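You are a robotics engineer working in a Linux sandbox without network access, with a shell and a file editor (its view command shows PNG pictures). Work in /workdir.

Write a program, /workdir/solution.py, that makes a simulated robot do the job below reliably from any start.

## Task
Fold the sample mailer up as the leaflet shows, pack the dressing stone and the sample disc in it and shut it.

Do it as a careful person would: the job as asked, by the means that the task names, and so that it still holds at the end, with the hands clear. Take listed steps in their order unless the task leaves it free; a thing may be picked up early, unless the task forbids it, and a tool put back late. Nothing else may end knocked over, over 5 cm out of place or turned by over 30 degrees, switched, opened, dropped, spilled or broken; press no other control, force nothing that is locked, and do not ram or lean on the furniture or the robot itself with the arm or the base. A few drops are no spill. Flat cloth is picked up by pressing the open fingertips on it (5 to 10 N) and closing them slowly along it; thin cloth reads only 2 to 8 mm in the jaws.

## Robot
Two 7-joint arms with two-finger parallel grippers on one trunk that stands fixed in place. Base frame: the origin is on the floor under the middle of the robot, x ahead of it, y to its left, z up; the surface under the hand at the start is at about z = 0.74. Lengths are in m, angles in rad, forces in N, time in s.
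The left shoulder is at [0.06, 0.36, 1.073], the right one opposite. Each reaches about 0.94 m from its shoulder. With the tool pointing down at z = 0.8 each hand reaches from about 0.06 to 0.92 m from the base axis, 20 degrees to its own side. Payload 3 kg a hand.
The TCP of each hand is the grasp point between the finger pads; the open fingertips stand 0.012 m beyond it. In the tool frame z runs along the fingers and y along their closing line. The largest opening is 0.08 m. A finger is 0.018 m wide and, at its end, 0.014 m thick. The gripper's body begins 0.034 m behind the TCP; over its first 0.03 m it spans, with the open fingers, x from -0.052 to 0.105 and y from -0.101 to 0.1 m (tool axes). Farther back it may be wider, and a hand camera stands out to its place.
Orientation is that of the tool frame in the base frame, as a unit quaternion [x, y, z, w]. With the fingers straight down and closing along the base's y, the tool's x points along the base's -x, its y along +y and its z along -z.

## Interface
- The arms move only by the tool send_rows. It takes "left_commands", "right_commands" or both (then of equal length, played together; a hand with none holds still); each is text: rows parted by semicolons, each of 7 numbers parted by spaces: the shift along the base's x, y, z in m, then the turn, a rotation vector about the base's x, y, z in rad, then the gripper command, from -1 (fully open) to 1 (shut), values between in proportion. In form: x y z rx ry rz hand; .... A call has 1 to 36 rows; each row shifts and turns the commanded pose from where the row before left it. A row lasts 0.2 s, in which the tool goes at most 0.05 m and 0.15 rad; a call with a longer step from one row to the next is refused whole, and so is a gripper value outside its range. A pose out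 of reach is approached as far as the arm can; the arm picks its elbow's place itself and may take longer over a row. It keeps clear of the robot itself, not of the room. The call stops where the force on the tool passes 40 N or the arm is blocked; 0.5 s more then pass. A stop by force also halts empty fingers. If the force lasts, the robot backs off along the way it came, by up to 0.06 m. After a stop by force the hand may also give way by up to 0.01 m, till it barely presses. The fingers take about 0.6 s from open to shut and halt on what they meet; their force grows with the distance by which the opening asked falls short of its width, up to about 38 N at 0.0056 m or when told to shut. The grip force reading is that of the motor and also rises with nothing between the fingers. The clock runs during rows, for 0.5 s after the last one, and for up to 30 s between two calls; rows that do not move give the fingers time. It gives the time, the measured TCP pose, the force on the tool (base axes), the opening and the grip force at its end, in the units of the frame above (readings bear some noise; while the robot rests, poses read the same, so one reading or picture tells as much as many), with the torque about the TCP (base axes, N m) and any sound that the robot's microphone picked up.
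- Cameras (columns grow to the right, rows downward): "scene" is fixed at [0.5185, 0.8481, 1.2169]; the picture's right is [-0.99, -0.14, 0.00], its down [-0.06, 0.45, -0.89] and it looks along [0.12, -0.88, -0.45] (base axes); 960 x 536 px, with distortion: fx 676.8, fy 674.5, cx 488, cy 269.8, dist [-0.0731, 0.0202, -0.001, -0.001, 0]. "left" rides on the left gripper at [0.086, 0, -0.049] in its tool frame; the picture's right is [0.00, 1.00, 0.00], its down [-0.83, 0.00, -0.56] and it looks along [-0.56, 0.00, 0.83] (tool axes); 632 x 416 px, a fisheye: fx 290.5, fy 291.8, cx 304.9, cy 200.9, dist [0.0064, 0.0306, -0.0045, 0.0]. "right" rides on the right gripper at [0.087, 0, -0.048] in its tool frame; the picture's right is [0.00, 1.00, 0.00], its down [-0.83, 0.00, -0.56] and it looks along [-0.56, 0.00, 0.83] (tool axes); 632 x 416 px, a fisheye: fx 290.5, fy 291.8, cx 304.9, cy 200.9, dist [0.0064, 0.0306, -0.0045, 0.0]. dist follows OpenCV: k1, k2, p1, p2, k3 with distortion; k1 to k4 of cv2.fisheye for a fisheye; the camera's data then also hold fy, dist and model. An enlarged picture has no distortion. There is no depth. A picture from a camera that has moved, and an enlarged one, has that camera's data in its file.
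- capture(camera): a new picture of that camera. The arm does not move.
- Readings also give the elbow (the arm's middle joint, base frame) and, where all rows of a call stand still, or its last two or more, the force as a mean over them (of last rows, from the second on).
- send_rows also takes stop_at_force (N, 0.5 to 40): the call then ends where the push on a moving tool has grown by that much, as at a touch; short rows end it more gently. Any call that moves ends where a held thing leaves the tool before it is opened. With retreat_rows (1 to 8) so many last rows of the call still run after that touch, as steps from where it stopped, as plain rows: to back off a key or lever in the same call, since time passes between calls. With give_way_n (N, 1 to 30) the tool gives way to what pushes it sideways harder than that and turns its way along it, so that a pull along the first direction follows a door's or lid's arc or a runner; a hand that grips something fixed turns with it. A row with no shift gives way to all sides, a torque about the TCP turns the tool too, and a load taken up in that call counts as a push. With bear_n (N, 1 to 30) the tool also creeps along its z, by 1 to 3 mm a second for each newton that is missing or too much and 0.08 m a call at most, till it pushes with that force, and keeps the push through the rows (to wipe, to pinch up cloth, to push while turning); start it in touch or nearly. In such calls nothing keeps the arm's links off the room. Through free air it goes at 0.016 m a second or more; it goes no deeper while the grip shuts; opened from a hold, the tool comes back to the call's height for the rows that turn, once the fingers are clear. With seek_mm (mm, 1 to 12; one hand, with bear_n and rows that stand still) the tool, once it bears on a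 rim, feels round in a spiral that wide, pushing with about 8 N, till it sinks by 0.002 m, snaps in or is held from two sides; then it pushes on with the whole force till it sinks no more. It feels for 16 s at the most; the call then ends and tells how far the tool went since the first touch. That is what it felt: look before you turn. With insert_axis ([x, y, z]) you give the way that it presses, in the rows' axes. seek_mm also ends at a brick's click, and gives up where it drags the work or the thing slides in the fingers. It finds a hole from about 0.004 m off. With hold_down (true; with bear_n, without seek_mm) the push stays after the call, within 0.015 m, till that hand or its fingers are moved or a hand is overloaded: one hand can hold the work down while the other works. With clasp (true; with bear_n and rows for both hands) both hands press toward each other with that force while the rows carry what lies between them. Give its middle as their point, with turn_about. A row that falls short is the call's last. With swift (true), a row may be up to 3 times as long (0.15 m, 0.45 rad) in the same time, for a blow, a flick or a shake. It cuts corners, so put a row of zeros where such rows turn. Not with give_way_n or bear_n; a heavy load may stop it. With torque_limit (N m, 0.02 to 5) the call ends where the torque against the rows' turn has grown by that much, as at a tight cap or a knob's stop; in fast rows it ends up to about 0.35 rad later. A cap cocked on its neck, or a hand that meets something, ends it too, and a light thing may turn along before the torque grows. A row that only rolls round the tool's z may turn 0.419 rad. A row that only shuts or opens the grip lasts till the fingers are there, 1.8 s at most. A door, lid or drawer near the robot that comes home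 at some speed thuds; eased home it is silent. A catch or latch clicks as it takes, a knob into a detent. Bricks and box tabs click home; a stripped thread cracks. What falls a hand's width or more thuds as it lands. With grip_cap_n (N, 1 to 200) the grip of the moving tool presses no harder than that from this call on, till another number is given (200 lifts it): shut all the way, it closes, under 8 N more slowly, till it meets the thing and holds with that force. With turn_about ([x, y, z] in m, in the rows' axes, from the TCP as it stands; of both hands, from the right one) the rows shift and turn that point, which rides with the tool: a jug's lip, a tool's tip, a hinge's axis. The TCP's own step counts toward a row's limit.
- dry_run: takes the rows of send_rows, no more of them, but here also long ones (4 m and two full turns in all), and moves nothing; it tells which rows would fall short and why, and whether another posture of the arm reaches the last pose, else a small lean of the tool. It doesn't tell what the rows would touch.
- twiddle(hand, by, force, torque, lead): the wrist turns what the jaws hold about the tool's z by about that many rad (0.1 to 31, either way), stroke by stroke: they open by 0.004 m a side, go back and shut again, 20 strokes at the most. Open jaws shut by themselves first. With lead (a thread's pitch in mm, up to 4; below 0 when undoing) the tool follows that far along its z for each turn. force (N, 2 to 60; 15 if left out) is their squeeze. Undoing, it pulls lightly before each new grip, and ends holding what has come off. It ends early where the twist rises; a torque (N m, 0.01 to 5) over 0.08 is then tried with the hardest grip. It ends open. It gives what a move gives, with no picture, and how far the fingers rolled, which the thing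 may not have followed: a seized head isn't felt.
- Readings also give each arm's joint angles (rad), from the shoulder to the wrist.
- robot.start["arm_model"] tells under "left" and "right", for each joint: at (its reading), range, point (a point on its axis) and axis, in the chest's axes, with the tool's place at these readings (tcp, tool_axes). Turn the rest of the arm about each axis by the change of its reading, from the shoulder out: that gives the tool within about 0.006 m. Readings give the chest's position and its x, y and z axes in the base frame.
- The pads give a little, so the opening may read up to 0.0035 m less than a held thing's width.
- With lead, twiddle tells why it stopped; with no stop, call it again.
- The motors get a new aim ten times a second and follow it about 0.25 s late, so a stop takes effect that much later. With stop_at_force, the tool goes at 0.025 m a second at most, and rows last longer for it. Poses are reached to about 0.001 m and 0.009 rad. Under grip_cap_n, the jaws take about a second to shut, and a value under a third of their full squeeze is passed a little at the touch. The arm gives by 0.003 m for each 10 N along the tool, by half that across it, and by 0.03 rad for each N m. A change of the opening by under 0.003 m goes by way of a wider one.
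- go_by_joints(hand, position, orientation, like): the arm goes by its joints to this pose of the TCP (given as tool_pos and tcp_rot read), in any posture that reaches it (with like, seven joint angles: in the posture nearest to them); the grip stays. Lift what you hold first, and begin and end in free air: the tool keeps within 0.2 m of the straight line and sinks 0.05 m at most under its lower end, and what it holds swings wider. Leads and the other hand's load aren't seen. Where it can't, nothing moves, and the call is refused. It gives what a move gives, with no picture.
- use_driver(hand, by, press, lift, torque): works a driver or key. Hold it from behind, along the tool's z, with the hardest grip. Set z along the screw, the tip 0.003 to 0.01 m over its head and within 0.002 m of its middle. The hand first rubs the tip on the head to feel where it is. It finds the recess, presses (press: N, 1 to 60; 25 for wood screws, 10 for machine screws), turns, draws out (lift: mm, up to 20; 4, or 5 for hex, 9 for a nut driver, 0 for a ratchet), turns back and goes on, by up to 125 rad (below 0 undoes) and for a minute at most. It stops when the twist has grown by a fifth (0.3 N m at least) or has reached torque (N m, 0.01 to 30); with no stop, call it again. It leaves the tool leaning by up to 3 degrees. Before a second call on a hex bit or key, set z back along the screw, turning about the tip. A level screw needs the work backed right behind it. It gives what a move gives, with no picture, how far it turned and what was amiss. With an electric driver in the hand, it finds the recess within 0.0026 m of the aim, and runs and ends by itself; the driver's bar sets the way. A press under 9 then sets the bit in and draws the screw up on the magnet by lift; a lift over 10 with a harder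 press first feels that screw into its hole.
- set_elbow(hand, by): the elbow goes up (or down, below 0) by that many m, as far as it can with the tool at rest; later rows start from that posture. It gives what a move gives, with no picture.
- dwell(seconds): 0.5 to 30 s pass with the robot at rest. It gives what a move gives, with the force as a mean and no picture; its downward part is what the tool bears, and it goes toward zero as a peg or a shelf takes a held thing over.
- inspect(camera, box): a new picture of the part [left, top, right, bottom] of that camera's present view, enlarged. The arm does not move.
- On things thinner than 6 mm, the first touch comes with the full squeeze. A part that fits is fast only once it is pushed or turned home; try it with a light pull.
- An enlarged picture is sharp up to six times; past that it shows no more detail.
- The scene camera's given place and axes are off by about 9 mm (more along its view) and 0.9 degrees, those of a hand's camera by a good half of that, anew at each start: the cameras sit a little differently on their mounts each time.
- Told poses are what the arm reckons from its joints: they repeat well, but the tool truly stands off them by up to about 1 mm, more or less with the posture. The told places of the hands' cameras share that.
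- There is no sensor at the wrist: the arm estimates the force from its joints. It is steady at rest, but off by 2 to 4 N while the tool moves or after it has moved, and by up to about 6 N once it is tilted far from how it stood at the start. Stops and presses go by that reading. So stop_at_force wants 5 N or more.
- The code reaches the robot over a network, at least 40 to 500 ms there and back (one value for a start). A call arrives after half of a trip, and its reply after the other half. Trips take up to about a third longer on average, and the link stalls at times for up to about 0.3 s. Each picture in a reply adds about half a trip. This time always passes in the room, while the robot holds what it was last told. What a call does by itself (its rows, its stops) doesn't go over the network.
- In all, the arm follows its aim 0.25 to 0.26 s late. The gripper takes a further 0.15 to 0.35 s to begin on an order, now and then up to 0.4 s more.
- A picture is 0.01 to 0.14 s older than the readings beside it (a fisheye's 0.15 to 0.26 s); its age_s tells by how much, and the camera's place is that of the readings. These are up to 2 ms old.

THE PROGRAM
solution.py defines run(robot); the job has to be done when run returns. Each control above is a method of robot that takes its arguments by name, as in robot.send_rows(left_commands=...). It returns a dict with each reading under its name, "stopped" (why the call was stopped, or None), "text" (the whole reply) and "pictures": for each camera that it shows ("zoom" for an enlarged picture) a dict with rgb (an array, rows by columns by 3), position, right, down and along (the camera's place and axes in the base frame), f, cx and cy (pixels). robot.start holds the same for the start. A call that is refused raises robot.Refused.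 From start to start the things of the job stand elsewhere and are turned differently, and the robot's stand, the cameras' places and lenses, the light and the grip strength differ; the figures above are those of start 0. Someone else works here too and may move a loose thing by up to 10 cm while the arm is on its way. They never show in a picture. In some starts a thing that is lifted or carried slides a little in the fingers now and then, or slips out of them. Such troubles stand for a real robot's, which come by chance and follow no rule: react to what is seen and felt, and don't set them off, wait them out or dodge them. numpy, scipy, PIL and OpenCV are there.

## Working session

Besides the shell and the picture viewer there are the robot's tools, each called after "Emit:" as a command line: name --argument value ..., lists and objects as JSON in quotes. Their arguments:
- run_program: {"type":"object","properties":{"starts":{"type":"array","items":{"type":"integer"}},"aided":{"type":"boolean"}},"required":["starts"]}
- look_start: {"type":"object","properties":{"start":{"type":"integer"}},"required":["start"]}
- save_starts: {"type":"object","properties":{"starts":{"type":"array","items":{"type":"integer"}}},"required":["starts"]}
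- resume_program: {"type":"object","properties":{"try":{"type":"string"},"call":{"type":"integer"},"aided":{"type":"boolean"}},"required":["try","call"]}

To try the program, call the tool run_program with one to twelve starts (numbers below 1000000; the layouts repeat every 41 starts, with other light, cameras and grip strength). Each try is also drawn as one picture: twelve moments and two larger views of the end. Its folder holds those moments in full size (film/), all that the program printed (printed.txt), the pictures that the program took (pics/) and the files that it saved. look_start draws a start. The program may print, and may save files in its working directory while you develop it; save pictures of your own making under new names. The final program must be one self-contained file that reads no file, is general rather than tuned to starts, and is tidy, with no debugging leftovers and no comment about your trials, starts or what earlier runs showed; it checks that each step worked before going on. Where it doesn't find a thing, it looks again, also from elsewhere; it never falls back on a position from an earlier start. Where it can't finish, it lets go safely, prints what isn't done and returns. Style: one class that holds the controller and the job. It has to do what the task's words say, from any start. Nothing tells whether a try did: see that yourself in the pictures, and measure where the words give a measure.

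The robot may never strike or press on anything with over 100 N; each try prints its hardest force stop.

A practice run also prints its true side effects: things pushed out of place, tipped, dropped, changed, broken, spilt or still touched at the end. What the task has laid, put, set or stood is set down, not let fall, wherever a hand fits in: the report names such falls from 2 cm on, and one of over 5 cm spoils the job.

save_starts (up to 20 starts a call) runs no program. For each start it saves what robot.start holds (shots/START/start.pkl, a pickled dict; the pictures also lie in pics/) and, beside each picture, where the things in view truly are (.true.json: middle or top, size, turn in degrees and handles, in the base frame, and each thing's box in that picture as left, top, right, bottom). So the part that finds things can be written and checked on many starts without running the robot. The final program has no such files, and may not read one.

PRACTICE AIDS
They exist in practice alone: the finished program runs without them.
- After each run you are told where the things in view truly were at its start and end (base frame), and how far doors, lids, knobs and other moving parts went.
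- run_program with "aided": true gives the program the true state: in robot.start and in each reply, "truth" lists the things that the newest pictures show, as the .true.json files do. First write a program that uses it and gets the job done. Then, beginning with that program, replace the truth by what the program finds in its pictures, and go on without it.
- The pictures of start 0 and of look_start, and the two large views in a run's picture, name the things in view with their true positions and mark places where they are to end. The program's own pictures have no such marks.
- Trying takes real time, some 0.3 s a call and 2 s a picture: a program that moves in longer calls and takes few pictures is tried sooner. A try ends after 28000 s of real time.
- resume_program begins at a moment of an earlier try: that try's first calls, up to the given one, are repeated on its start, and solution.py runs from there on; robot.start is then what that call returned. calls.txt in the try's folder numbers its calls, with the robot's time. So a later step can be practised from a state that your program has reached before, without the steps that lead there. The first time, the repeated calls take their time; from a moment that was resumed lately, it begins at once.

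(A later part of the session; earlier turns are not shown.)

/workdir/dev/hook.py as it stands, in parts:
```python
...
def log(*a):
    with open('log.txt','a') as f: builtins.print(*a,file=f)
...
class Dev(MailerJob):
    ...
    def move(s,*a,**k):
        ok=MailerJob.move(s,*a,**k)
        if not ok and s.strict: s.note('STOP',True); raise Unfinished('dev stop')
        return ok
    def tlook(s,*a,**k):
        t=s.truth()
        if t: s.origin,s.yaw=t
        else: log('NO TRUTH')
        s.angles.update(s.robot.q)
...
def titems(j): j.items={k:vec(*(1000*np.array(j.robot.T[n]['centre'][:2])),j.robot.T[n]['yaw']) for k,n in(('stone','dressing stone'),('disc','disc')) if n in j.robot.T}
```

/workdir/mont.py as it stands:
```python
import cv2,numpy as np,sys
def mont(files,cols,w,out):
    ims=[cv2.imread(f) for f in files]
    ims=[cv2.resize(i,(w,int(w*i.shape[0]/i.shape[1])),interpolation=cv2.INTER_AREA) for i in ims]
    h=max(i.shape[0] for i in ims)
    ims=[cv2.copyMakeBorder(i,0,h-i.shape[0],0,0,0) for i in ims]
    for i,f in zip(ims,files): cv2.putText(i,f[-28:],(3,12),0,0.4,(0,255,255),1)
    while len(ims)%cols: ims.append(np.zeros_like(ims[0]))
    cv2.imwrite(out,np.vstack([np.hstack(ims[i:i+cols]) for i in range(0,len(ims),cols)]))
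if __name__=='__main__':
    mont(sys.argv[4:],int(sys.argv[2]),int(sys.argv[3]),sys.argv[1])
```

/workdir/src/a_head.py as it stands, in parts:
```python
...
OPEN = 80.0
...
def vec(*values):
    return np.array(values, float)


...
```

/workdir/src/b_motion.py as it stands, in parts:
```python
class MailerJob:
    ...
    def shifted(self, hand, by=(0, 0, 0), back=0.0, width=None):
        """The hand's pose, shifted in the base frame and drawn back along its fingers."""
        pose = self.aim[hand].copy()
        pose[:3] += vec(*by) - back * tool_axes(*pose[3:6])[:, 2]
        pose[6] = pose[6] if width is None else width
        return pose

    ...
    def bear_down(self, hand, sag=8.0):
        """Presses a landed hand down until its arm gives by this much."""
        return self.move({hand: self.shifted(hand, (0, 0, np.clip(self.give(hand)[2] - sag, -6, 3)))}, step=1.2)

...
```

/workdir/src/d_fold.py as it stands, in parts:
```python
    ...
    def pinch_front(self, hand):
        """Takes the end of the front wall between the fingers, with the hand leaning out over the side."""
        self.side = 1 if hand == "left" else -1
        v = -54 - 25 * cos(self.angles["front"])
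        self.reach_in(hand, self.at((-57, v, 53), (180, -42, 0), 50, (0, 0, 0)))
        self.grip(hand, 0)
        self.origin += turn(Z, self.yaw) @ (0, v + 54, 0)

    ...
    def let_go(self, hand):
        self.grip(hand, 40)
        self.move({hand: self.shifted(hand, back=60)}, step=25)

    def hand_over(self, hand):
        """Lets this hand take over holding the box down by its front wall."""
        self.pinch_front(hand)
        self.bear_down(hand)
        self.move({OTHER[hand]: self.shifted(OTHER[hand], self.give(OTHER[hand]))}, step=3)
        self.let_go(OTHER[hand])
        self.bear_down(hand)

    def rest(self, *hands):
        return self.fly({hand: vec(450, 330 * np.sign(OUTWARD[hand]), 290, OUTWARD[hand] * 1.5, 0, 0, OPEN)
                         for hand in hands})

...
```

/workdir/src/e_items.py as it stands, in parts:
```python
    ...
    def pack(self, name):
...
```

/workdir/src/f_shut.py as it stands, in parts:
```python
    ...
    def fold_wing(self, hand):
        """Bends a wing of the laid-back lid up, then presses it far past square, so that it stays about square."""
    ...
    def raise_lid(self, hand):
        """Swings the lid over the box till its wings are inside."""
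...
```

```bash
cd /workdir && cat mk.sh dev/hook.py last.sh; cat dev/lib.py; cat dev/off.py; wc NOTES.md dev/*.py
```

```text
#!/bin/bash
# usage: mk.sh <<< "python body using j"
cd /workdir; (cat src/*.py dev/hook.py; echo "def run(robot):"; echo "    j=Dev(Spy(robot))"; echo "    try:"; sed 's/^/        /'; echo "    except Unfinished as e: log('UNFINISHED',e)") > solution.py; python3 -m py_compile solution.py
import json,pickle,builtins
np.set_printoptions(precision=1,suppress=True,linewidth=200)
def log(*a):
    with open('log.txt','a') as f: builtins.print(*a,file=f)
NAMES={'front wall':'front','back wall':'back','lid':'lid','tuck flap':'tuck'}
for s_,w_ in((1,'right'),(-1,'left')):
    for a_,b_ in(('front ear',)*2,('back ear',)*2,('outer wall','outer'),('wall top','top'),('inner wall','inner'),('lid wing','wing')): NAMES[w_+' '+a_]=(b_,s_)
def short(n): return n if isinstance(n,str) else 'RL'[n[1]<0]+''.join(w[0] for w in n[0].split())
class Spy:
    def __init__(s,r): s.r=r; s.start=r.start; s.Refused=r.Refused; s.T={}; s.q={}; s.n=0; s.seen={}; s.take(r.start)
    def take(s,r):
        if r.get('truth'):
            s.fresh={t['name'].replace('sample mailer ','').replace('sample ',''):t for t in r['truth']}; s.T.update(s.fresh)
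            for n,t in s.fresh.items():
                if n in NAMES: s.q[NAMES[n]]=t['now']; s.seen[NAMES[n]]=s.n
    def __getattr__(s,name):
        def call(**kw):
            r=getattr(s.r,name)(**kw); s.n+=1; s.take(r)
            if name in('send_rows','dwell'):
                ex=[l[:230] for l in r['text'].split('\n') if not l.startswith(('left_','right_','chest','t:','left joints','right joints','stops so'))]
                if ex: log('TEXT #%d'%s.n,ex)
            return r
        return call
def proj(cam,P):
    P=np.asarray(P,float)-np.asarray(cam['position']); z=P@cam['along']; return cam['f']*(P@cam['right'])/z+cam['cx'],cam['f']*(P@cam['down'])/z+cam['cy']
class Dev(MailerJob):
    scam=None
    def truth(s):
        T=fold(s.robot.q); a=[];b=[]
        for n,t in s.robot.fresh.items():
            if n in NAMES: R,d=T[NAMES[n]]; a.append(R@PANELS[NAMES[n]][1]+d); b.append(t['pivot'])
            if n=='mailer': a.append((0,0,0)); b.append(t['centre'])
        if len(a)<3: return None
        a=np.array(a)[:,:2]@(1,1j); b=1000*np.array(b)[:,:2]@(1,1j); r=((b-b.mean())*np.conj(a-a.mean())).sum(); r/=abs(r); o=b.mean()-r*a.mean()
        return vec(o.real,o.imag,0),np.angle(r)/RAD
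    strict=True
    def move(s,*a,**k):
        ok=MailerJob.move(s,*a,**k)
        if not ok and s.strict: s.note('STOP',True); raise Unfinished('dev stop')
        return ok
    def tlook(s,*a,**k):
        t=s.truth()
        if t: s.origin,s.yaw=t
        else: log('NO TRUTH')
        s.angles.update(s.robot.q)
    def note(s,tag,pic=False):
        o=f"#{s.robot.n} {tag} t={s.reading['t']:.0f} "+' '.join(f"{short(n)}{'=' if s.robot.seen[n]==s.robot.n else '~'}{s.robot.q[n]:.0f}" for n in PANELS if abs(s.robot.q.get(n,0))>1.5 and n not in getattr(s,'quiet',()))
        t=s.truth() if s.robot.T else None
        if t: o+=f" d={(turn(Z,-s.yaw)@(t[0]-s.origin))[:2]} {wrap(t[1]-s.yaw):.1f} tilt{s.robot.T['mailer']['tilt']}"
        for h in HANDS:
            F=turn(Z,-s.yaw)@s.reading[h+'_ft_force']
            if np.linalg.norm(F)>5: o+=f" |{h[0]} e={turn(Z,-s.yaw)@(s.measured(h)-s.aim[h])[:3]} F={np.round(F).astype(int)}"
            if abs(s.measured(h)[6]-s.aim[h][6])>1: o+=f" {h[0]}w={s.measured(h)[6]:.1f}"
        log(o)
        if pic and PICS:
            if s.scam is None: s.scam=(s.robot.start.get('pictures') or {}).get('scene') or s.robot.capture(camera='scene')['pictures']['scene']
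            P=(s.origin+(0,0,TABLE+70))/1000; u=proj(s.scam,P); k=s.scam['f']*0.3/np.linalg.norm(P-s.scam['position'])
            s.robot.inspect(camera='scene',box=[int(max(0,u[0]-k)),int(max(0,u[1]-k*.56)),int(min(960,u[0]+k)),int(min(536,u[1]+k*.56))])
PICS=True
def titems(j): j.items={k:vec(*(1000*np.array(j.robot.T[n]['centre'][:2])),j.robot.T[n]['yaw']) for k,n in(('stone','dressing stone'),('disc','disc')) if n in j.robot.T}
#!/bin/bash
# usage: last.sh npics cols width
cd /workdir; date +%T; d=$(ls -d runs/* | tail -1); echo $d; cat $d/log.txt 2>/dev/null; tail -5 $d/printed.txt
[ -n "$1" ] && python3 mont.py m.jpg ${2:-2} ${3:-700} $(ls $d/pics/*.png | tail -$1)
import numpy as np, cv2, json, time, pickle
from scipy.spatial.transform import Rotation as Rot, Slerp
np.set_printoptions(precision=4,suppress=True,linewidth=200)
D=np.pi/180
import builtins
def log(*a):
    with open('log.txt','a') as f: builtins.print(*a,file=f)
def A(*a): return np.array(a,float)
def unit(v): v=np.asarray(v,float); return v/np.linalg.norm(v)
def rot(axis,deg): return Rot.from_rotvec(unit(axis)*deg*D).as_matrix()
X,Y,Z=np.eye(3)
DOWN=np.diag([-1.,1,-1])
def project(cam,P):
    P=np.asarray(P,float)-np.asarray(cam['position'])
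    x=P@np.asarray(cam['right']);y=P@np.asarray(cam['down']);z=P@np.asarray(cam['along'])
    k=cam.get('dist')
    if cam.get('model')=='fisheye':
        r=np.hypot(x,y)+1e-12; t=np.arctan2(r,z); t2=t*t
        s=t*(1+t2*(k[0]+t2*(k[1]+t2*(k[2]+t2*k[3]))))/r; a,b=x*s,y*s
    else:
        z=np.maximum(z,1e-6); a,b=x/z,y/z
        if k is not None:
            r2=a*a+b*b; s=1+r2*(k[0]+r2*(k[1]+r2*k[4]))
            a,b=a*s+2*k[2]*a*b+k[3]*(r2+2*a*a),b*s+k[2]*(r2+2*b*b)+2*k[3]*a*b
    return np.stack([cam['f']*a+cam['cx'],cam.get('fy',cam['f'])*b+cam['cy']],-1)
class Bot:
    def __init__(s,robot):
        s.robot=robot; s.r=robot.start; s.T={}; s.note(s.r)
        s.p={};s.R={};s.g={}
        for h in('left','right'):
            s.sync(h); s.g[h]=float(np.clip(1-s.r[h+'_width']/0.04,-1,1))
    def note(s,r):
        if 'left_tool_pos' in r: s.r=r
        s.fresh={t['name'].replace('sample mailer ','').replace('sample ',''):t for t in r.get('truth') or []}
        s.T.update(s.fresh); return r
    def pos(s,h): return np.array(s.r[h+'_tool_pos'],float)
    def ori(s,h): return Rot.from_quat(s.r[h+'_tcp_rot']).as_matrix()
    def sync(s,h): s.p[h]=s.pos(h); s.R[h]=s.ori(h)
    def line(s,h,p=None,R=None,g=None,v=0.04,w=0.14,n=None):
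        p0,R0=s.p[h],s.R[h]
        p=p0 if p is None else np.asarray(p,float); R=R0 if R is None else R; g=s.g[h] if g is None else g
        rv=Rot.from_matrix(R@R0.T).as_rotvec()
        n=n or max(1,int(np.ceil(max(np.linalg.norm(p-p0)/v,np.linalg.norm(rv)/w))))
        return [(p0+(p-p0)*i/n,Rot.from_rotvec(rv*i/n).as_matrix()@R0,g) for i in range(1,n+1)]
    def play(s,paths,**kw):
        n=max(len(v) for v in paths.values()); fine={h:[] for h in paths}; last={h:(s.p[h],s.R[h]) for h in paths}
        for i in range(n):
            nx={h:v[min(i,len(v)-1)] for h,v in paths.items()}
            d={h:(nx[h][0]-last[h][0],Rot.from_matrix(nx[h][1]@last[h][1].T).as_rotvec()) for h in paths}
            k=max(1,*[int(np.ceil(max(np.linalg.norm(a)/0.048,np.linalg.norm(w)/0.145))) for a,w in d.values()])
            for h in paths:
                fine[h]+=[(last[h][0]+d[h][0]*j/k,Rot.from_rotvec(d[h][1]*j/k).as_matrix()@last[h][1],nx[h][2]) for j in range(1,k+1)]; last[h]=nx[h]
        paths=fine; n=max(len(v) for v in paths.values())
        for i0 in range(0,n,36):
            arg={}
            for h,path in paths.items():
                rows=[]
                for i in range(i0,min(n,i0+36)):
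                    p,R,g=path[min(i,len(path)-1)]
                    dp=np.round(p-s.p[h],4)
                    rows.append(' '.join('%.6f'%x for x in (*dp,*Rot.from_matrix(R@s.R[h].T).as_rotvec(),g)))
                    s.p[h],s.R[h],s.g[h]=s.p[h]+dp,R,g
                arg[h+'_commands']='; '.join(rows)
            r=s.note(s.robot.send_rows(**arg,**kw))
            if r['stopped']:
                log('STOPPED',r['stopped'][:80])
                for h in ('left','right'): s.sync(h)
                return r
            for h in paths:
                if np.linalg.norm(s.pos(h)-s.p[h])>0.012 or Rot.from_matrix(s.ori(h)@s.R[h].T).magnitude()>0.08:
                    log('SHORT',h,s.pos(h)-s.p[h],r[h+'_joint angles']); s.sync(h)
            ex=[l for l in r['text'].split('\n') if not l.startswith(('left_','right_','chest','t:','left joints','right joints','stops so'))]
            if ex: log('TEXT',ex)
        return r
    def go(s,h,p=None,R=None,g=None,v=0.04,w=0.14,n=None,**kw):
        return s.play({h:s.line(h,p,R,g,v,w,n)},**kw)
    def cap(s,c): return s.note(s.robot.capture(camera=c))['pictures'][c]
    def zoom(s,P,rad=0.15,c='scene'):
        cam=s.robot.start['pictures'].get('scene') if s.robot.start.get('pictures') else None
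        if cam is None:
            if not hasattr(s,'scam'): s.scam=s.cap('scene')
            cam=s.scam
        u=project(cam,P); k=cam['f']*rad/np.linalg.norm(np.asarray(P)-cam['position'])
        H,W=cam['rgb'].shape[:2]
        box=[int(max(0,u[0]-k)),int(max(0,u[1]-k*.56)),int(min(W,u[0]+k)),int(min(H,u[1]+k*.56))]
        return s.note(s.robot.inspect(camera='scene',box=box))['pictures']['zoom']
    def frame(s):
        m=s.T['mailer']; c=A(*m['centre'][:2],0.74); a=m['yaw']
        s.O=c; s.M=rot(Z,a)
    def W(s,u,v,z): return s.O+s.M@A(u,v,z)/1000
    def L(s,p): return s.M.T@(np.asarray(p)-s.O)*1000
    def show(s,tag,hs=('left','right')):
        ab=lambda n:''.join(w[0] for w in n.split()) if n!='lid' else n
        o=f"{tag} t={s.r['t']} "+' '.join(f"{ab(n)}={t['now']:.0f}" for n,t in sorted(s.fresh.items()) if abs(t.get('now',0))>0.5)
        m=s.fresh.get('mailer')
        if m: o+=f" M={np.round(s.L(m['centre']),0)} {m['yaw']} {m['tilt']}"
        for h in hs: o+=f" |{h[0]} err={np.round(s.M.T@(s.pos(h)-s.p[h])*1000,1)} F={np.round(s.M.T@s.r[h+'_ft_force'],1)}"
        snd=[] and [l for l in s.r['text'].split('\n') if 'sound' in l or 'hear' in l or 'click' in l]
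        log(o,*snd)
def hand(camdeg,lean=0,leandeg=0):
    "tool axes in mailer frame: camera side toward camdeg, top leaning toward leandeg"
    return rot(rot(Z,leandeg)@Y,lean)@rot(Z,camdeg-180)@DOWN
class Exp(Bot):
    def pose(b,P,R,pt=(0,0,12),g=1): return (b.W(*(A(*P)-R@A(*pt))),b.M@R,g)
    def to(b,h,P,R,pt=(0,0,12),g=1,v=40,**kw): return b.go(h,*b.pose(P,R,pt,g),v=v/1000,**kw)
    def at(b,h,pt=(0,0,12)): return b.L(b.pos(h)+b.ori(h)@A(*pt)/1000)
    def touch(b,h,u,v,z,R,pt=(0,0,12),g=1,deep=1.5):
        b.to(h,(u,v,z+30),R,pt,g); b.play({h:[b.pose((u,v,zz),R,pt,g) for zz in (z+20,z+12,z+7,*np.linspace(z+4,z-deep,int(5+deep)))]}); return b.at(h,pt)[2]
def side(R,d): return np.sign(R[:,1]@A(*d))
def gw(w): return 1-w/40
"offline: j = job in mailer frame (origin 0, yaw 0); gap(pose,angles) clearance per hand part"
import sys,glob; sys.path.insert(0,'dev')
import model as M
exec(''.join(open(f).read() for f in sorted(glob.glob('src/*.py'))))
np.set_printoptions(precision=1,suppress=True,linewidth=200)
j=MailerJob.__new__(MailerJob); j.origin=np.zeros(3); j.yaw=0; j.side=1; j.angles=dict.fromkeys(PANELS,0.)
M.PAD=M.prism([(-8,0),(8,0),(9,1),(-9,1),(9,18),(-9,18)],0,13.5)
PN=['body','block','cam','bracket','wrist','knob']
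def sh(n): return n if isinstance(n,str) else 'RL'[n[1]<0]+''.join(w[0] for w in n[0].split())
def hnd(pose): return pose[:3],tool_axes(*pose[3:6]),pose[6]
def gap(pose,q,lim=8,skip=()):
    p,R,o=hnd(pose); out=[]
    for n in M.PAN:
        if n in skip: continue
        Q=(M.cloud(q,[n])-p)@R
        for nm,(v,e) in zip(PN,M.BODY): out.append((M.sdf(e,Q).min(),nm,sh(n)))
        for f in(1,-1):
            F=Q*vec(1,f,1)-vec(0,o/2,0); out.append((M.sdf(M.FIN[1],F).min(),'fin%+d'%f,sh(n))); out.append((M.sdf(M.PAD[1],F).min(),'pad%+d'%f,sh(n)))
    out.append((min(v[:,2].min() for v in M.verts(p,R,o)),'any','table'))
    return ' '.join('%s/%s:%.0f'%(a,b,d) for d,a,b in sorted(out) if d<lim)
def apart(a,b): return min(M.clear(*hnd(a),M.skin(*hnd(b))),M.clear(*hnd(b),M.skin(*hnd(a))))
def pic(q,poses,name='m.jpg'): cv2.imwrite(name,M.draw(q,[hnd(p) for p in poses]))
   41  1178  7006 NOTES.md
  253  1811 13776 dev/d_fold_old1.py
   17    34  1019 dev/e1.py
   24    59  1784 dev/e2.py
   14    33   820 dev/e3.py
   28    87  1784 dev/e4.py
   19    65  1176 dev/e5.py
   21    74  1368 dev/e6.py
   14    43   984 dev/e7.py
   60   246  3709 dev/hook.py
  110   412  6225 dev/lib.py
   75   302  4532 dev/model.py
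   22   102  1388 dev/off.py
   26    92  1850 dev/opt2.py
   25    88  1797 dev/opt3.py
   19    72  1193 dev/opt4.py
   22    81  1393 dev/opt_ear.py
   27    62  1601 dev/rect.py
   24    79  1842 dev/survey.py
   16    43   889 dev/top.py
  857  4963 56136 total
```

```bash
cd /workdir; cat dev/model.py; sed -n '/^def run/,$p' solution.py; ./last.sh
```

```text
import sys; sys.path.insert(0,'dev')
from lib import *
from scipy.spatial import ConvexHull
def blank():
    P={}
    def add(name,parent,at,out,pts): P[name]=(parent,A(*at,1.5),np.cross(A(*out,0),Z),np.array(pts,float))
    def sym(half): return half+[(-u,v) for u,v in half[::-1]]
    add('base',None,(0,0),(1,0),sym([(93.3,-54),(93.3,54)]))
    add('front','base',(0,-54),(0,-1),sym([(90,-114.4),(90,-54)]))
    add('back','base',(0,54),(0,1),sym([(90,54),(90,115)]))
    add('lid','back',(0,115),(0,1),sym([(83,115),(83,219.6)]))
    add('tuck','lid',(0,219.6),(0,1),sym([(79.5,219.6),(79.5,254),(77,264),(69.5,271.5),(59.5,274)]))
    for s in(1,-1):
        m=lambda pts:[(s*u,v) for u,v in pts][::s]
        for w,f in(('front',-1),('back',1)):
            add((w+' ear',s),w,(s*90,0),(s,0),m([(90+d,f*(54+a)) for d,a in[(0,2.5),(49.3,6.5),(49.3,43),(24,57),(0,58.5)]][::f]))
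        add(('outer',s),'base',(s*93.3,0),(s,0),m([(93.3,-55),(154.3,-55),(154.3,55),(93.3,55)]))
        add(('top',s),('outer',s),(s*154.3,0),(s,0),m([(154.3,-51),(161.1,-51),(161.1,51),(154.3,51)]))
        add(('inner',s),('top',s),(s*161.1,0),(s,0),m([(161.1,-51),(220.5,-48),(220.5,48),(161.1,51)]))
        add(('wing',s),'lid',(s*82,0),(s,0),m([(82+d,115+a) for a,d in[(3.5,0),(4.5,9),(9,19),(16,28),(26,38),(36,46),(47,53),(82,53),(99,3),(99,0)]]))
    return P
PAN=blank()
def place(q):
    T={None:(np.eye(3),np.zeros(3))}
    for n,(par,at,ax,_) in PAN.items():
        R,t=T[par]; r=rot(ax,q.get(n,0)); T[n]=(R@r,t+R@(at-r@at))
    return T
def samples(poly,st=4):
    pts=[a+(b-a)*t for a,b in zip(poly,np.roll(poly,-1,0)) for t in np.linspace(0,1,int(np.linalg.norm(b-a)/2.5)+2)]
    lo,hi=poly.min(0),poly.max(0)
    pts+=[A(u,v) for u in np.arange(lo[0],hi[0],st) for v in np.arange(lo[1],hi[1],st) if cv2.pointPolygonTest(poly.astype('f4'),(u,v),False)>0]
    return np.c_[np.array(pts),np.full(len(pts),1.5)]
SM={n:samples(p[3]) for n,p in PAN.items()}
def cloud(q,names=None,skip=()):
    T=place(q); return np.vstack([SM[n]@T[n][0].T+T[n][1] for n in (names or PAN) if n not in skip])
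def hull(v):
    v=np.array([(x,y,12-h) for x,y,h in v],float); e=np.unique(np.round(ConvexHull(v).equations,5),axis=0); return v,e
def prism(xh,y0,y1): return hull([(x,y,h) for x,h in xh for y in(y0,y1)])
PAD=prism([(-5,0),(5,0),(9,4),(-9,4),(9,18),(-9,18)],0,13.5)
FIN=hull([(x,y,h) for x in(-10,10) for y,h in[(3,18),(14,18),(25,35),(25,46),(3,46)]])
cyl=lambda r,h0,h1,x0=0:hull([(x0+r*np.cos(a),r*np.sin(a),h) for a in np.arange(12)*np.pi/6 for h in(h0,h1)])
BODY=[prism([(-15,46),(15,46),(-25,60),(25,60),(-31,75),(31,75),(-31,112),(31,112)],-100,100),prism([(-54,57),(0,57),(0,97),(-54,97)],-15,15),
 prism([(100,61),(113,83),(92,97),(78,75)],-22,22),prism([(92,97),(85,86),(30,115),(30,130)],-15,15),cyl(45,112,300),prism([(-70,140),(0,140),(0,200),(-70,200)],-30,30)]
def sdf(e,P): return (P@e[:,:3].T+e[:,3]).max(1)
def clear(p,R,o,P,pad=(1,-1)):
    "clearance of points P from the hand with TCP p; pad: which pads count"
    Q=(P-p)@R; Q=Q[np.abs(Q[:,1])<135]
    if not len(Q): return 40
    c=[sdf(e,Q).min() for v,e in BODY]
    for f in(1,-1):
        F=Q*A(1,f,1)-A(0,o/2,0); c.append(sdf(FIN[1],F).min())
        if f in pad: c.append(sdf(PAD[1],F).min())
    return min(c)
def verts(p,R,o):
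    return [v@R.T+p for v in [v for v,e in BODY]+[(v+A(0,o/2,0))*A(1,f,1) for v in(FIN[0],PAD[0]) for f in(1,-1)]]
def skin(p,R,o):
    out=[]
    for v in verts(p,R,o):
        for s in ConvexHull(v).simplices:
            for i in range(3):
                a,b=v[s[i]],v[s[i-1]]; out+=[a+(b-a)*t for t in np.linspace(0,1,int(np.linalg.norm(b-a)/15)+2)]
    return np.unique(np.round(out),axis=0)
def touching(P,n,R,o,f):
    "TCP so that pad f rests on the plane through P with normal n, its middle over P"
    v=(PAD[0]-A(0,6.75,5))*A(1,f,1); return P+n*(-(v@R.T@n)).max()-R@A(0,f*(o/2+6.75),5)
def draw(q,hands,views=((0,90),(0,0),(90,0)),k=1.0,size=420):
    out=[]
    for az,el in views:
        V=rot(X,el)@rot(Z,-az); im=np.full((size,size,3),255,'u1'); T=place(q); items=[]
        for n,pn in PAN.items(): items.append((np.c_[pn[3],np.full(len(pn[3]),1.5)]@T[n][0].T+T[n][1],(30,110,200)))
        for i,h in enumerate(hands): items+=[(v,((200,60,0),(0,140,0))[i%2]) for v in verts(*h)]
        for v,c in items:
            w=v@V.T; xy=np.c_[size/2+k*w[:,0],size*(0.5 if el>60 else 0.85)-k*w[:,2]].astype('i4'); cv2.polylines(im,[cv2.convexHull(xy)],True,c,1,cv2.LINE_AA)
        out.append(im)
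    return np.hstack(out)
def run(robot):
    j=Dev(Spy(robot))
    try:
        j.robot.capture(camera='scene'); j.tlook(); j.aim['right'][6]=0; j.aim['right'][2]-=7; j.side=-1
        j.quiet=[(w,s) for w in('front ear','back ear','outer','top','inner') for s in(1,-1)]
        j.hand_over('left'); j.tlook(); j.open_lid('right'); j.tlook()
        j.items={'stone':vec(460,-450,45),'disc':vec(460,450,0)}
        j.pack('stone'); j.rest('right'); j.bear_down('left',3); j.bear_down('left',0); j.let_go('left'); j.robot.capture(camera='scene'); j.tlook(); j.pack('disc'); j.rest('left')
    except Unfinished as e: log('UNFINISHED',e)
18:29:33
runs/045_start16
#12 pinched t=405 front=90 back=85 d=[0.2 0.3] 0.2 tilt0 |l e=[-0.   1.4  7.5] F=[-1 -5 19] lw=2.7 rw=2.7
#13 tuck t=408 front=90 back=85 tuck=22 d=[0.6 1. ] -0.1 tilt0 |l e=[0.3 2.  7.6] F=[ 0 -3 18] lw=2.7 rw=2.7
#14 lid t=410 front=90 back=83 lid=-20 tuck=41 d=[0.5 1. ] -0.1 tilt0 |l e=[0.3 2.1 7.6] F=[ 0 -2 19] lw=2.7 |r e=[ 2.1 -2.4  2.8] F=[ 3 -3  4] rw=2.7
#15 lid t=413 front=90 back=83 lid=-104 tuck=112 d=[ 1.1 -0.1] -0.6 tilt0 |l e=[0.3 1.6 7.6] F=[-1 -4 20] lw=2.7 rw=2.7
#19 lid free t=424 front=90 back=85 lid=-64 tuck=65 d=[0.5 0.8] 0.1 tilt0 |l e=[0.3 1.8 7.6] F=[-1 -5 18] lw=3.1
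#24 held t=430 front=90 back=85 lid=-64 tuck~65 d=[-0.1  0.2] -0.1 tilt0 |l e=[0.3 2.  7.5] F=[-1 -3 20] lw=3.1 rw=31.6
TEXT #25 ['stopped in row 10 (right hand): the held thing left the tool; the commanded pose is now the measured one']
#25 STOP t=433 front=90 back=85 lid=-64 tuck~65 d=[-0.6  0.1] -0.0 tilt0 lw=3.1
UNFINISHED dev stop
```

View /workdir/start0/pics/000_scene.png

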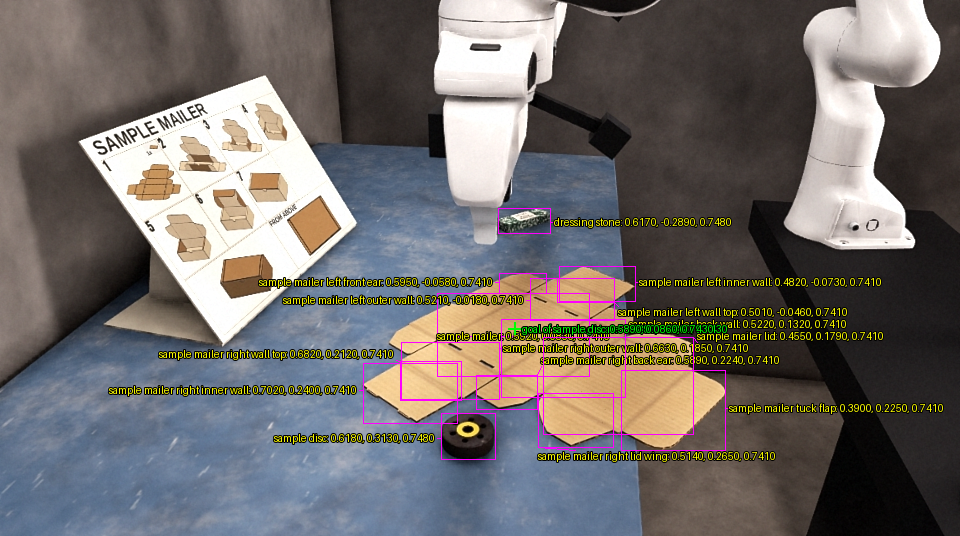

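```bash
cd /workdir && ls runs/045_start16; cat runs/045_start16/printed.txt | tail; tail -8 runs/045_start16/calls.txt | cut -c1-200
./mk.sh <<'E'
j.robot.capture(camera='scene'); j.tlook(); j.aim['left'][6]=0; j.aim['left'][2]-=7.6; j.side=1
j.quiet=[(w,s) for w in('front ear','back ear','outer','top','inner') for s in(1,-1)]
j.items={'stone':vec(460,-450,45),'disc':vec(460,450,0)}
def packs(name,h):
    for k in range(3):
        try: j.pack(name); return
        except Unfinished:
            j.move({h:j.shifted(h,(0,0,100),width=OPEN)}); j.robot.capture(camera=h); keep=dict(j.items); titems(j); j.items={**keep,**j.items}; log('again',j.items)
packs('stone','right'); j.rest('right'); j.bear_down('left',3); j.bear_down('left',0); j.let_go('left'); j.robot.capture(camera='scene'); j.tlook(); packs('disc','left'); j.rest('left')
E
```

```text
calls.txt
film
film.png
log.txt
pics
printed.txt
solution.py
198 423.8 s send_rows
199 423.8 s capture
200 423.9 s inspect
201 427.5 s send_rows
202 428.6 s send_rows
203 430.2 s send_rows
204 433.0 s send_rows
205 433.1 s inspect
```

Emit:
resume_program --try "045_start16" --call 198 --aided true

```text
start 16: the program ran to its end; ended at 471 s after 27 calls; force stops 0; side effects: none; picture: runs/046_start16/film.png
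truly, at the start (base frame, m): sample mailer middle [0.529, 0.054, 0.741], turned -108.0 degrees; dressing stone middle [0.575, -0.263, 0.748], turned 28.0 degrees; sample mailer inside top [0.533, 0.053, 0.743], turned -108.0 degrees; sample disc middle [0.755, 0.285, 0.748], turned 93.0 degrees; sample mailer right inner wall middle [0.471, -0.128, 0.741], turned to 0.0 degrees (shut 90.0, open 0.0); sample mailer right wall top middle [0.481, -0.096, 0.741], turned to 0.0 degrees (shut 90.0, open 0.0); sample mailer left front ear middle [0.485, 0.188, 0.741], turned to -0.0 degrees (shut 90.0, open 0.0); sample mailer right outer wall middle [0.492, -0.064, 0.741], turned to -0.0 degrees (shut 90.0, open 0.0); sample mailer right back ear middle [0.574, -0.079, 0.741], turned to 0.0 degrees (shut 90.0, open 0.0); sample mailer left wall top middle [0.577, 0.205, 0.741], turned to 0.0 degrees (shut 90.0, open 0.0); sample mailer left inner wall middle [0.588, 0.236, 0.741], turned to 0.0 degrees (shut 90.0, open 0.0); sample mailer left outer wall middle [0.567, 0.172, 0.741], turned to -0.0 degrees (shut 90.0, open 0.0); sample mailer right front ear middle [0.416, -0.029, 0.741], turned to -0.0 degrees (shut 90.0, open 0.0); sample mailer right lid wing middle [0.658, -0.096, 0.741], turned to 0.0 degrees (shut 90.0, open 0.0); sample mailer front wall middle [0.449, 0.08, 0.741], turned to 0.0 degrees (shut 90.0, open 0.0); sample mailer left back ear middle [0.643, 0.137, 0.741], turned to 0.0 degrees (shut 90.0, open 0.0)
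truly, at the end (base frame, m): sample mailer middle [0.568, 0.005, 0.741], turned -90.0 degrees; dressing stone middle [0.569, -0.023, 0.751], turned 127.0 degrees; sample mailer inside top [0.572, 0.005, 0.743], turned -90.0 degrees; sample disc middle [0.589, 0.033, 0.751], turned 48.0 degrees; sample mailer left wall top middle [0.568, 0.095, 0.803], turned to 81.4 degrees (shut 90.0, open 0.0); sample mailer right wall top middle [0.568, -0.086, 0.803], turned to 80.8 degrees (shut 90.0, open 0.0); sample mailer left front ear middle [0.538, 0.095, 0.771], turned to 89.5 degrees (shut 90.0, open 0.0); sample mailer right front ear middle [0.537, -0.085, 0.771], turned to 89.5 degrees (shut 90.0, open 0.0); sample mailer left outer wall middle [0.568, 0.098, 0.772], turned to 89.6 degrees (shut 90.0, open 0.0); sample mailer left inner wall middle [0.568, 0.091, 0.774], turned to 97.8 degrees (shut 90.0, open 0.0); sample mailer right outer wall middle [0.568, -0.089, 0.772], turned to 89.6 degrees (shut 90.0, open 0.0); sample mailer right inner wall middle [0.568, -0.082, 0.774], turned to 98.4 degrees (shut 90.0, open 0.0); sample mailer left lid wing middle [0.677, 0.109, 0.821], turned to 0.0 degrees (shut 90.0, open 0.0); sample mailer left back ear middle [0.601, 0.095, 0.773], turned to 89.6 degrees (shut 90.0, open 0.0); sample mailer right lid wing middle [0.676, -0.1, 0.822], turned to 1.2 degrees (shut 90.0, open 0.0); sample mailer right back ear middle [0.6, -0.086, 0.773], turned to 89.6 degrees (shut 90.0, open 0.0)
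truly, parts that move: sample mailer right inner wall turns from 90 (shut) to 0 (open) degrees: 0 at the start, 0 to 98.4 on the way, 98.4 at the end; sample mailer right wall top turns from 90 (shut) to 0 (open) degrees: 0 at the start, 0 to 80.8 on the way, 80.8 at the end; sample mailer left front ear turns from 90 (shut) to 0 (open) degrees: -0 at the start, -0 to 89.5 on the way, 89.5 at the end; sample mailer right outer wall turns from 90 (shut) to 0 (open) degrees: -0 at the start, -0 to 89.6 on the way, 89.6 at the end; sample mailer right back ear turns from 90 (shut) to 0 (open) degrees: 0 at the start, 0 to 89.8 on the way, 89.6 at the end; sample mailer left wall top turns from 90 (shut) to 0 (open) degrees: 0 at the start, 0 to 81.4 on the way, 81.4 at the end; sample mailer left inner wall turns from 90 (shut) to 0 (open) degrees: 0 at the start, 0 to 97.9 on the way, 97.8 at the end; sample mailer left outer wall turns from 90 (shut) to 0 (open) degrees: -0 at the start, -0 to 89.6 on the way, 89.6 at the end
```

```bash
cd /workdir && ./last.sh 4 2 700
```

```text
18:35:48
runs/046_start16
#4 held t=430 front=90 back=85 lid=-64 tuck~65 d=[-0.1  0.2] -0.1 tilt0 |l e=[-0.   0.2  7.5] F=[-1 -3 19] lw=3.1 rw=31.6
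#5 above t=436 front=90 back=85 lid=-64 tuck=65 d=[-0.1  0.2] -0.1 tilt0 |l e=[-0.   0.3  7.4] F=[ 0 -4 18] lw=3.1 rw=31.6
#6 down t=439 front=90 back=85 lid=-75 tuck~65 d=[-0.1  0.2] -0.1 tilt0 |l e=[-0.   0.4  7.4] F=[ 0 -2 17] lw=3.1 rw=31.6
#11 packed [(array([ 26.8,   1.4, 752. ]), np.float64(217.4236933169196))] t=443 front=90 back=85 lid=-64 tuck~64 d=[-0.1  0.3] -0.2 tilt0 |l e=[-0.   0.4  7.3] F=[-1 -2 16] lw=3.1
#20 held t=458 front=90 back~85 lid~-64 tuck~64 d=[-0.  -0.1] -0.0 tilt0 lw=54.1
#21 above t=463 front=90 back=85 lid=-64 tuck~64 d=[0. 0.] 0.0 tilt0 lw=54.1
#22 down t=465 front=90 back=85 lid=-64 tuck~64 d=[-0. -0.] 0.0 tilt0 lw=54.1
#26 packed [(array([-31.5,  21.2, 751. ]), np.float64(138.33074715631648))] t=468 front=90 back=85 lid=-64 tuck=64 d=[-3.   0.3] 0.2 tilt0
```

View /workdir/m.jpg

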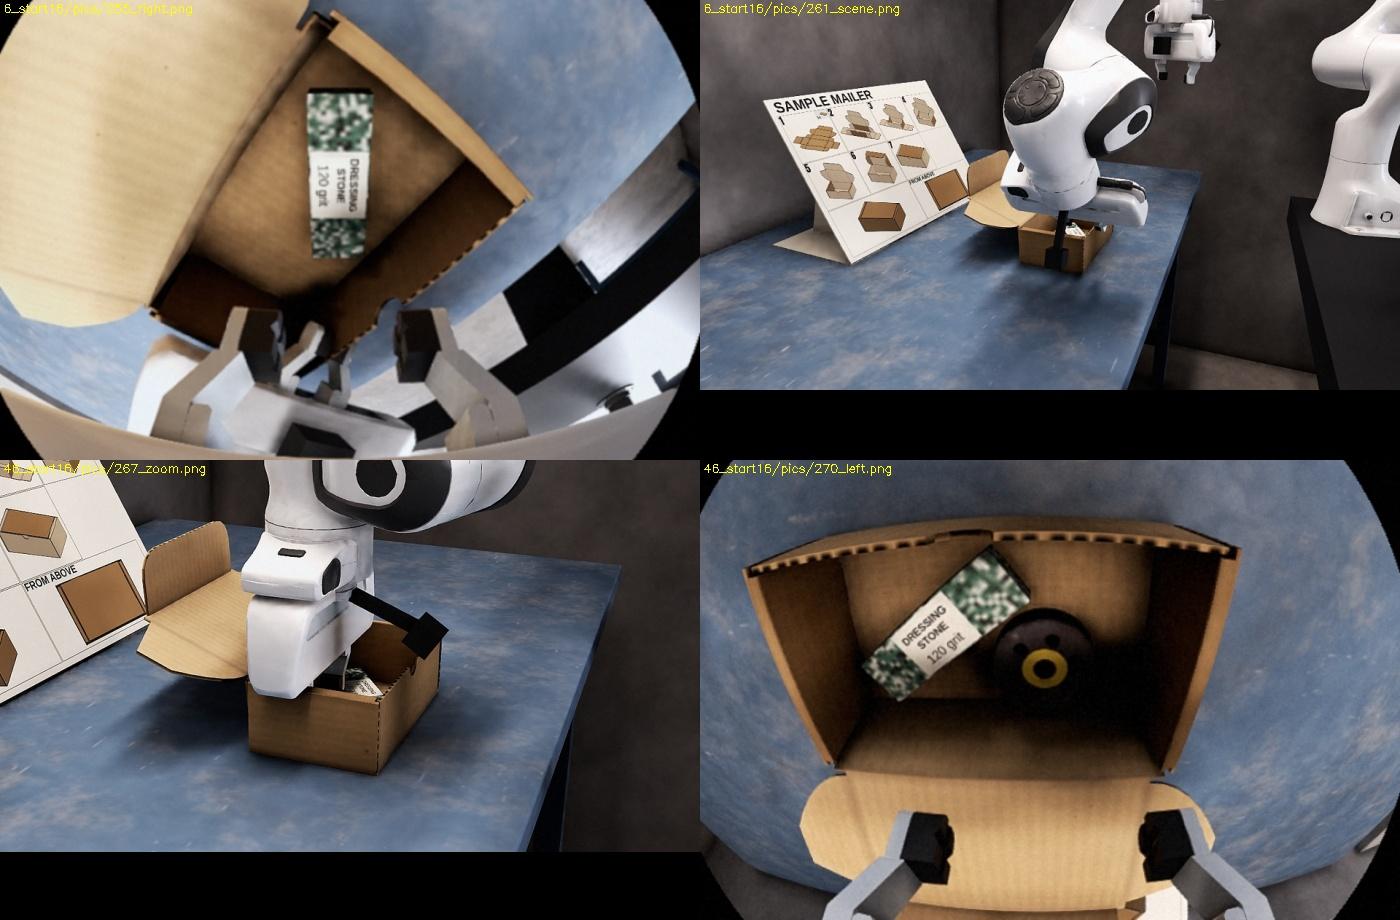

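```bash
cd /workdir && tail -2 runs/046_start16/calls.txt
./mk.sh <<'E'
j.robot.capture(camera='scene'); j.tlook()
j.quiet=[(w,s) for w in('front ear','back ear','outer','top','inner') for s in(1,-1)]
j.pinch_front('right'); j.bear_down('right'); j.tlook(); j.fold_wing('left'); j.tlook(); j.hand_over('left'); j.tlook(); j.fold_wing('right')
j.rest('right'); j.bear_down('left',3); j.bear_down('left',0); j.let_go('left'); j.robot.capture(camera='scene'); j.tlook(); j.raise_lid('right')
E
```

```text
224 468.5 s capture
225 471.3 s send_rows
```

Emit:
resume_program --try "046_start16" --call 225 --aided true

```text
start 16: the program ran to its end; ended at 590 s after 61 calls; force stops 0; side effects: none; picture: runs/047_start16/film.png
truly, at the start (base frame, m): sample mailer middle [0.529, 0.054, 0.741], turned -108.0 degrees; dressing stone middle [0.575, -0.263, 0.748], turned 28.0 degrees; sample mailer inside top [0.533, 0.053, 0.743], turned -108.0 degrees; sample disc middle [0.755, 0.285, 0.748], turned 93.0 degrees; sample mailer right inner wall middle [0.471, -0.128, 0.741], turned to 0.0 degrees (shut 90.0, open 0.0); sample mailer right wall top middle [0.481, -0.096, 0.741], turned to 0.0 degrees (shut 90.0, open 0.0); sample mailer left front ear middle [0.485, 0.188, 0.741], turned to -0.0 degrees (shut 90.0, open 0.0); sample mailer right outer wall middle [0.492, -0.064, 0.741], turned to -0.0 degrees (shut 90.0, open 0.0); sample mailer right back ear middle [0.574, -0.079, 0.741], turned to 0.0 degrees (shut 90.0, open 0.0); sample mailer left wall top middle [0.577, 0.205, 0.741], turned to 0.0 degrees (shut 90.0, open 0.0); sample mailer left inner wall middle [0.588, 0.236, 0.741], turned to 0.0 degrees (shut 90.0, open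 0.0); sample mailer left outer wall middle [0.567, 0.172, 0.741], turned to -0.0 degrees (shut 90.0, open 0.0); sample mailer right front ear middle [0.416, -0.029, 0.741], turned to -0.0 degrees (shut 90.0, open 0.0); sample mailer right lid wing middle [0.658, -0.096, 0.741], turned to 0.0 degrees (shut 90.0, open 0.0); sample mailer front wall middle [0.449, 0.08, 0.741], turned to 0.0 degrees (shut 90.0, open 0.0); sample mailer left back ear middle [0.643, 0.137, 0.741], turned to 0.0 degrees (shut 90.0, open 0.0)
truly, at the end (base frame, m): sample mailer middle [0.552, 0.006, 0.741], turned -94.0 degrees; dressing stone middle [0.552, -0.022, 0.751], turned 122.0 degrees; sample disc middle [0.575, 0.033, 0.751], turned 40.0 degrees; sample mailer left wall top middle [0.559, 0.096, 0.803], turned to 82.3 degrees (shut 90.0, open 0.0); sample mailer right lid wing middle [0.567, -0.073, 0.848], turned to 101.0 degrees (shut 90.0, open 0.0); sample mailer left outer wall middle [0.559, 0.1, 0.772], turned to 89.6 degrees (shut 90.0, open 0.0); sample mailer left inner wall middle [0.558, 0.092, 0.773], turned to 96.9 degrees (shut 90.0, open 0.0); sample mailer right wall top middle [0.545, -0.084, 0.803], turned to 81.0 degrees (shut 90.0, open 0.0); sample mailer right back ear middle [0.576, -0.086, 0.772], turned to 89.5 degrees (shut 90.0, open 0.0); sample mailer lid middle [0.594, 0.003, 0.853], turned to 17.6 degrees (shut 90.0, open 0.0); sample mailer right outer wall middle [0.544, -0.087, 0.772], turned to 89.6 degrees (shut 90.0, open 0.0); sample mailer tuck flap middle [0.554, 0.006, 0.908], turned to 63.7 degrees (shut 90.0, open 0.0); sample mailer front wall middle [0.498, 0.01, 0.772], turned to 89.7 degrees (shut 90.0, open 0.0); sample mailer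 back wall middle [0.607, 0.002, 0.772], turned to 87.7 degrees (shut 90.0, open 0.0); leaflet middle [0.962, 0.002, 0.873], turned -92.0 degrees
truly, parts that move: sample mailer right inner wall turns from 90 (shut) to 0 (open) degrees: 0 at the start, 0 to 98.4 on the way, 98.3 at the end; sample mailer right wall top turns from 90 (shut) to 0 (open) degrees: 0 at the start, 0 to 81 on the way, 81 at the end; sample mailer left front ear turns from 90 (shut) to 0 (open) degrees: -0 at the start, -0 to -0 on the way, -0 at the end; sample mailer right outer wall turns from 90 (shut) to 0 (open) degrees: -0 at the start, -0 to 89.6 on the way, 89.6 at the end; sample mailer right back ear turns from 90 (shut) to 0 (open) degrees: 0 at the start, 0 to 89.6 on the way, 89.5 at the end; sample mailer left wall top turns from 90 (shut) to 0 (open) degrees: 0 at the start, 0 to 82.3 on the way, 82.3 at the end; sample mailer left inner wall turns from 90 (shut) to 0 (open) degrees: 0 at the start, 0 to 97.9 on the way, 96.9 at the end; sample mailer left outer wall turns from 90 (shut) to 0 (open) degrees: -0 at the start, -0 to 90.4 on the way, 89.6 at the end
```

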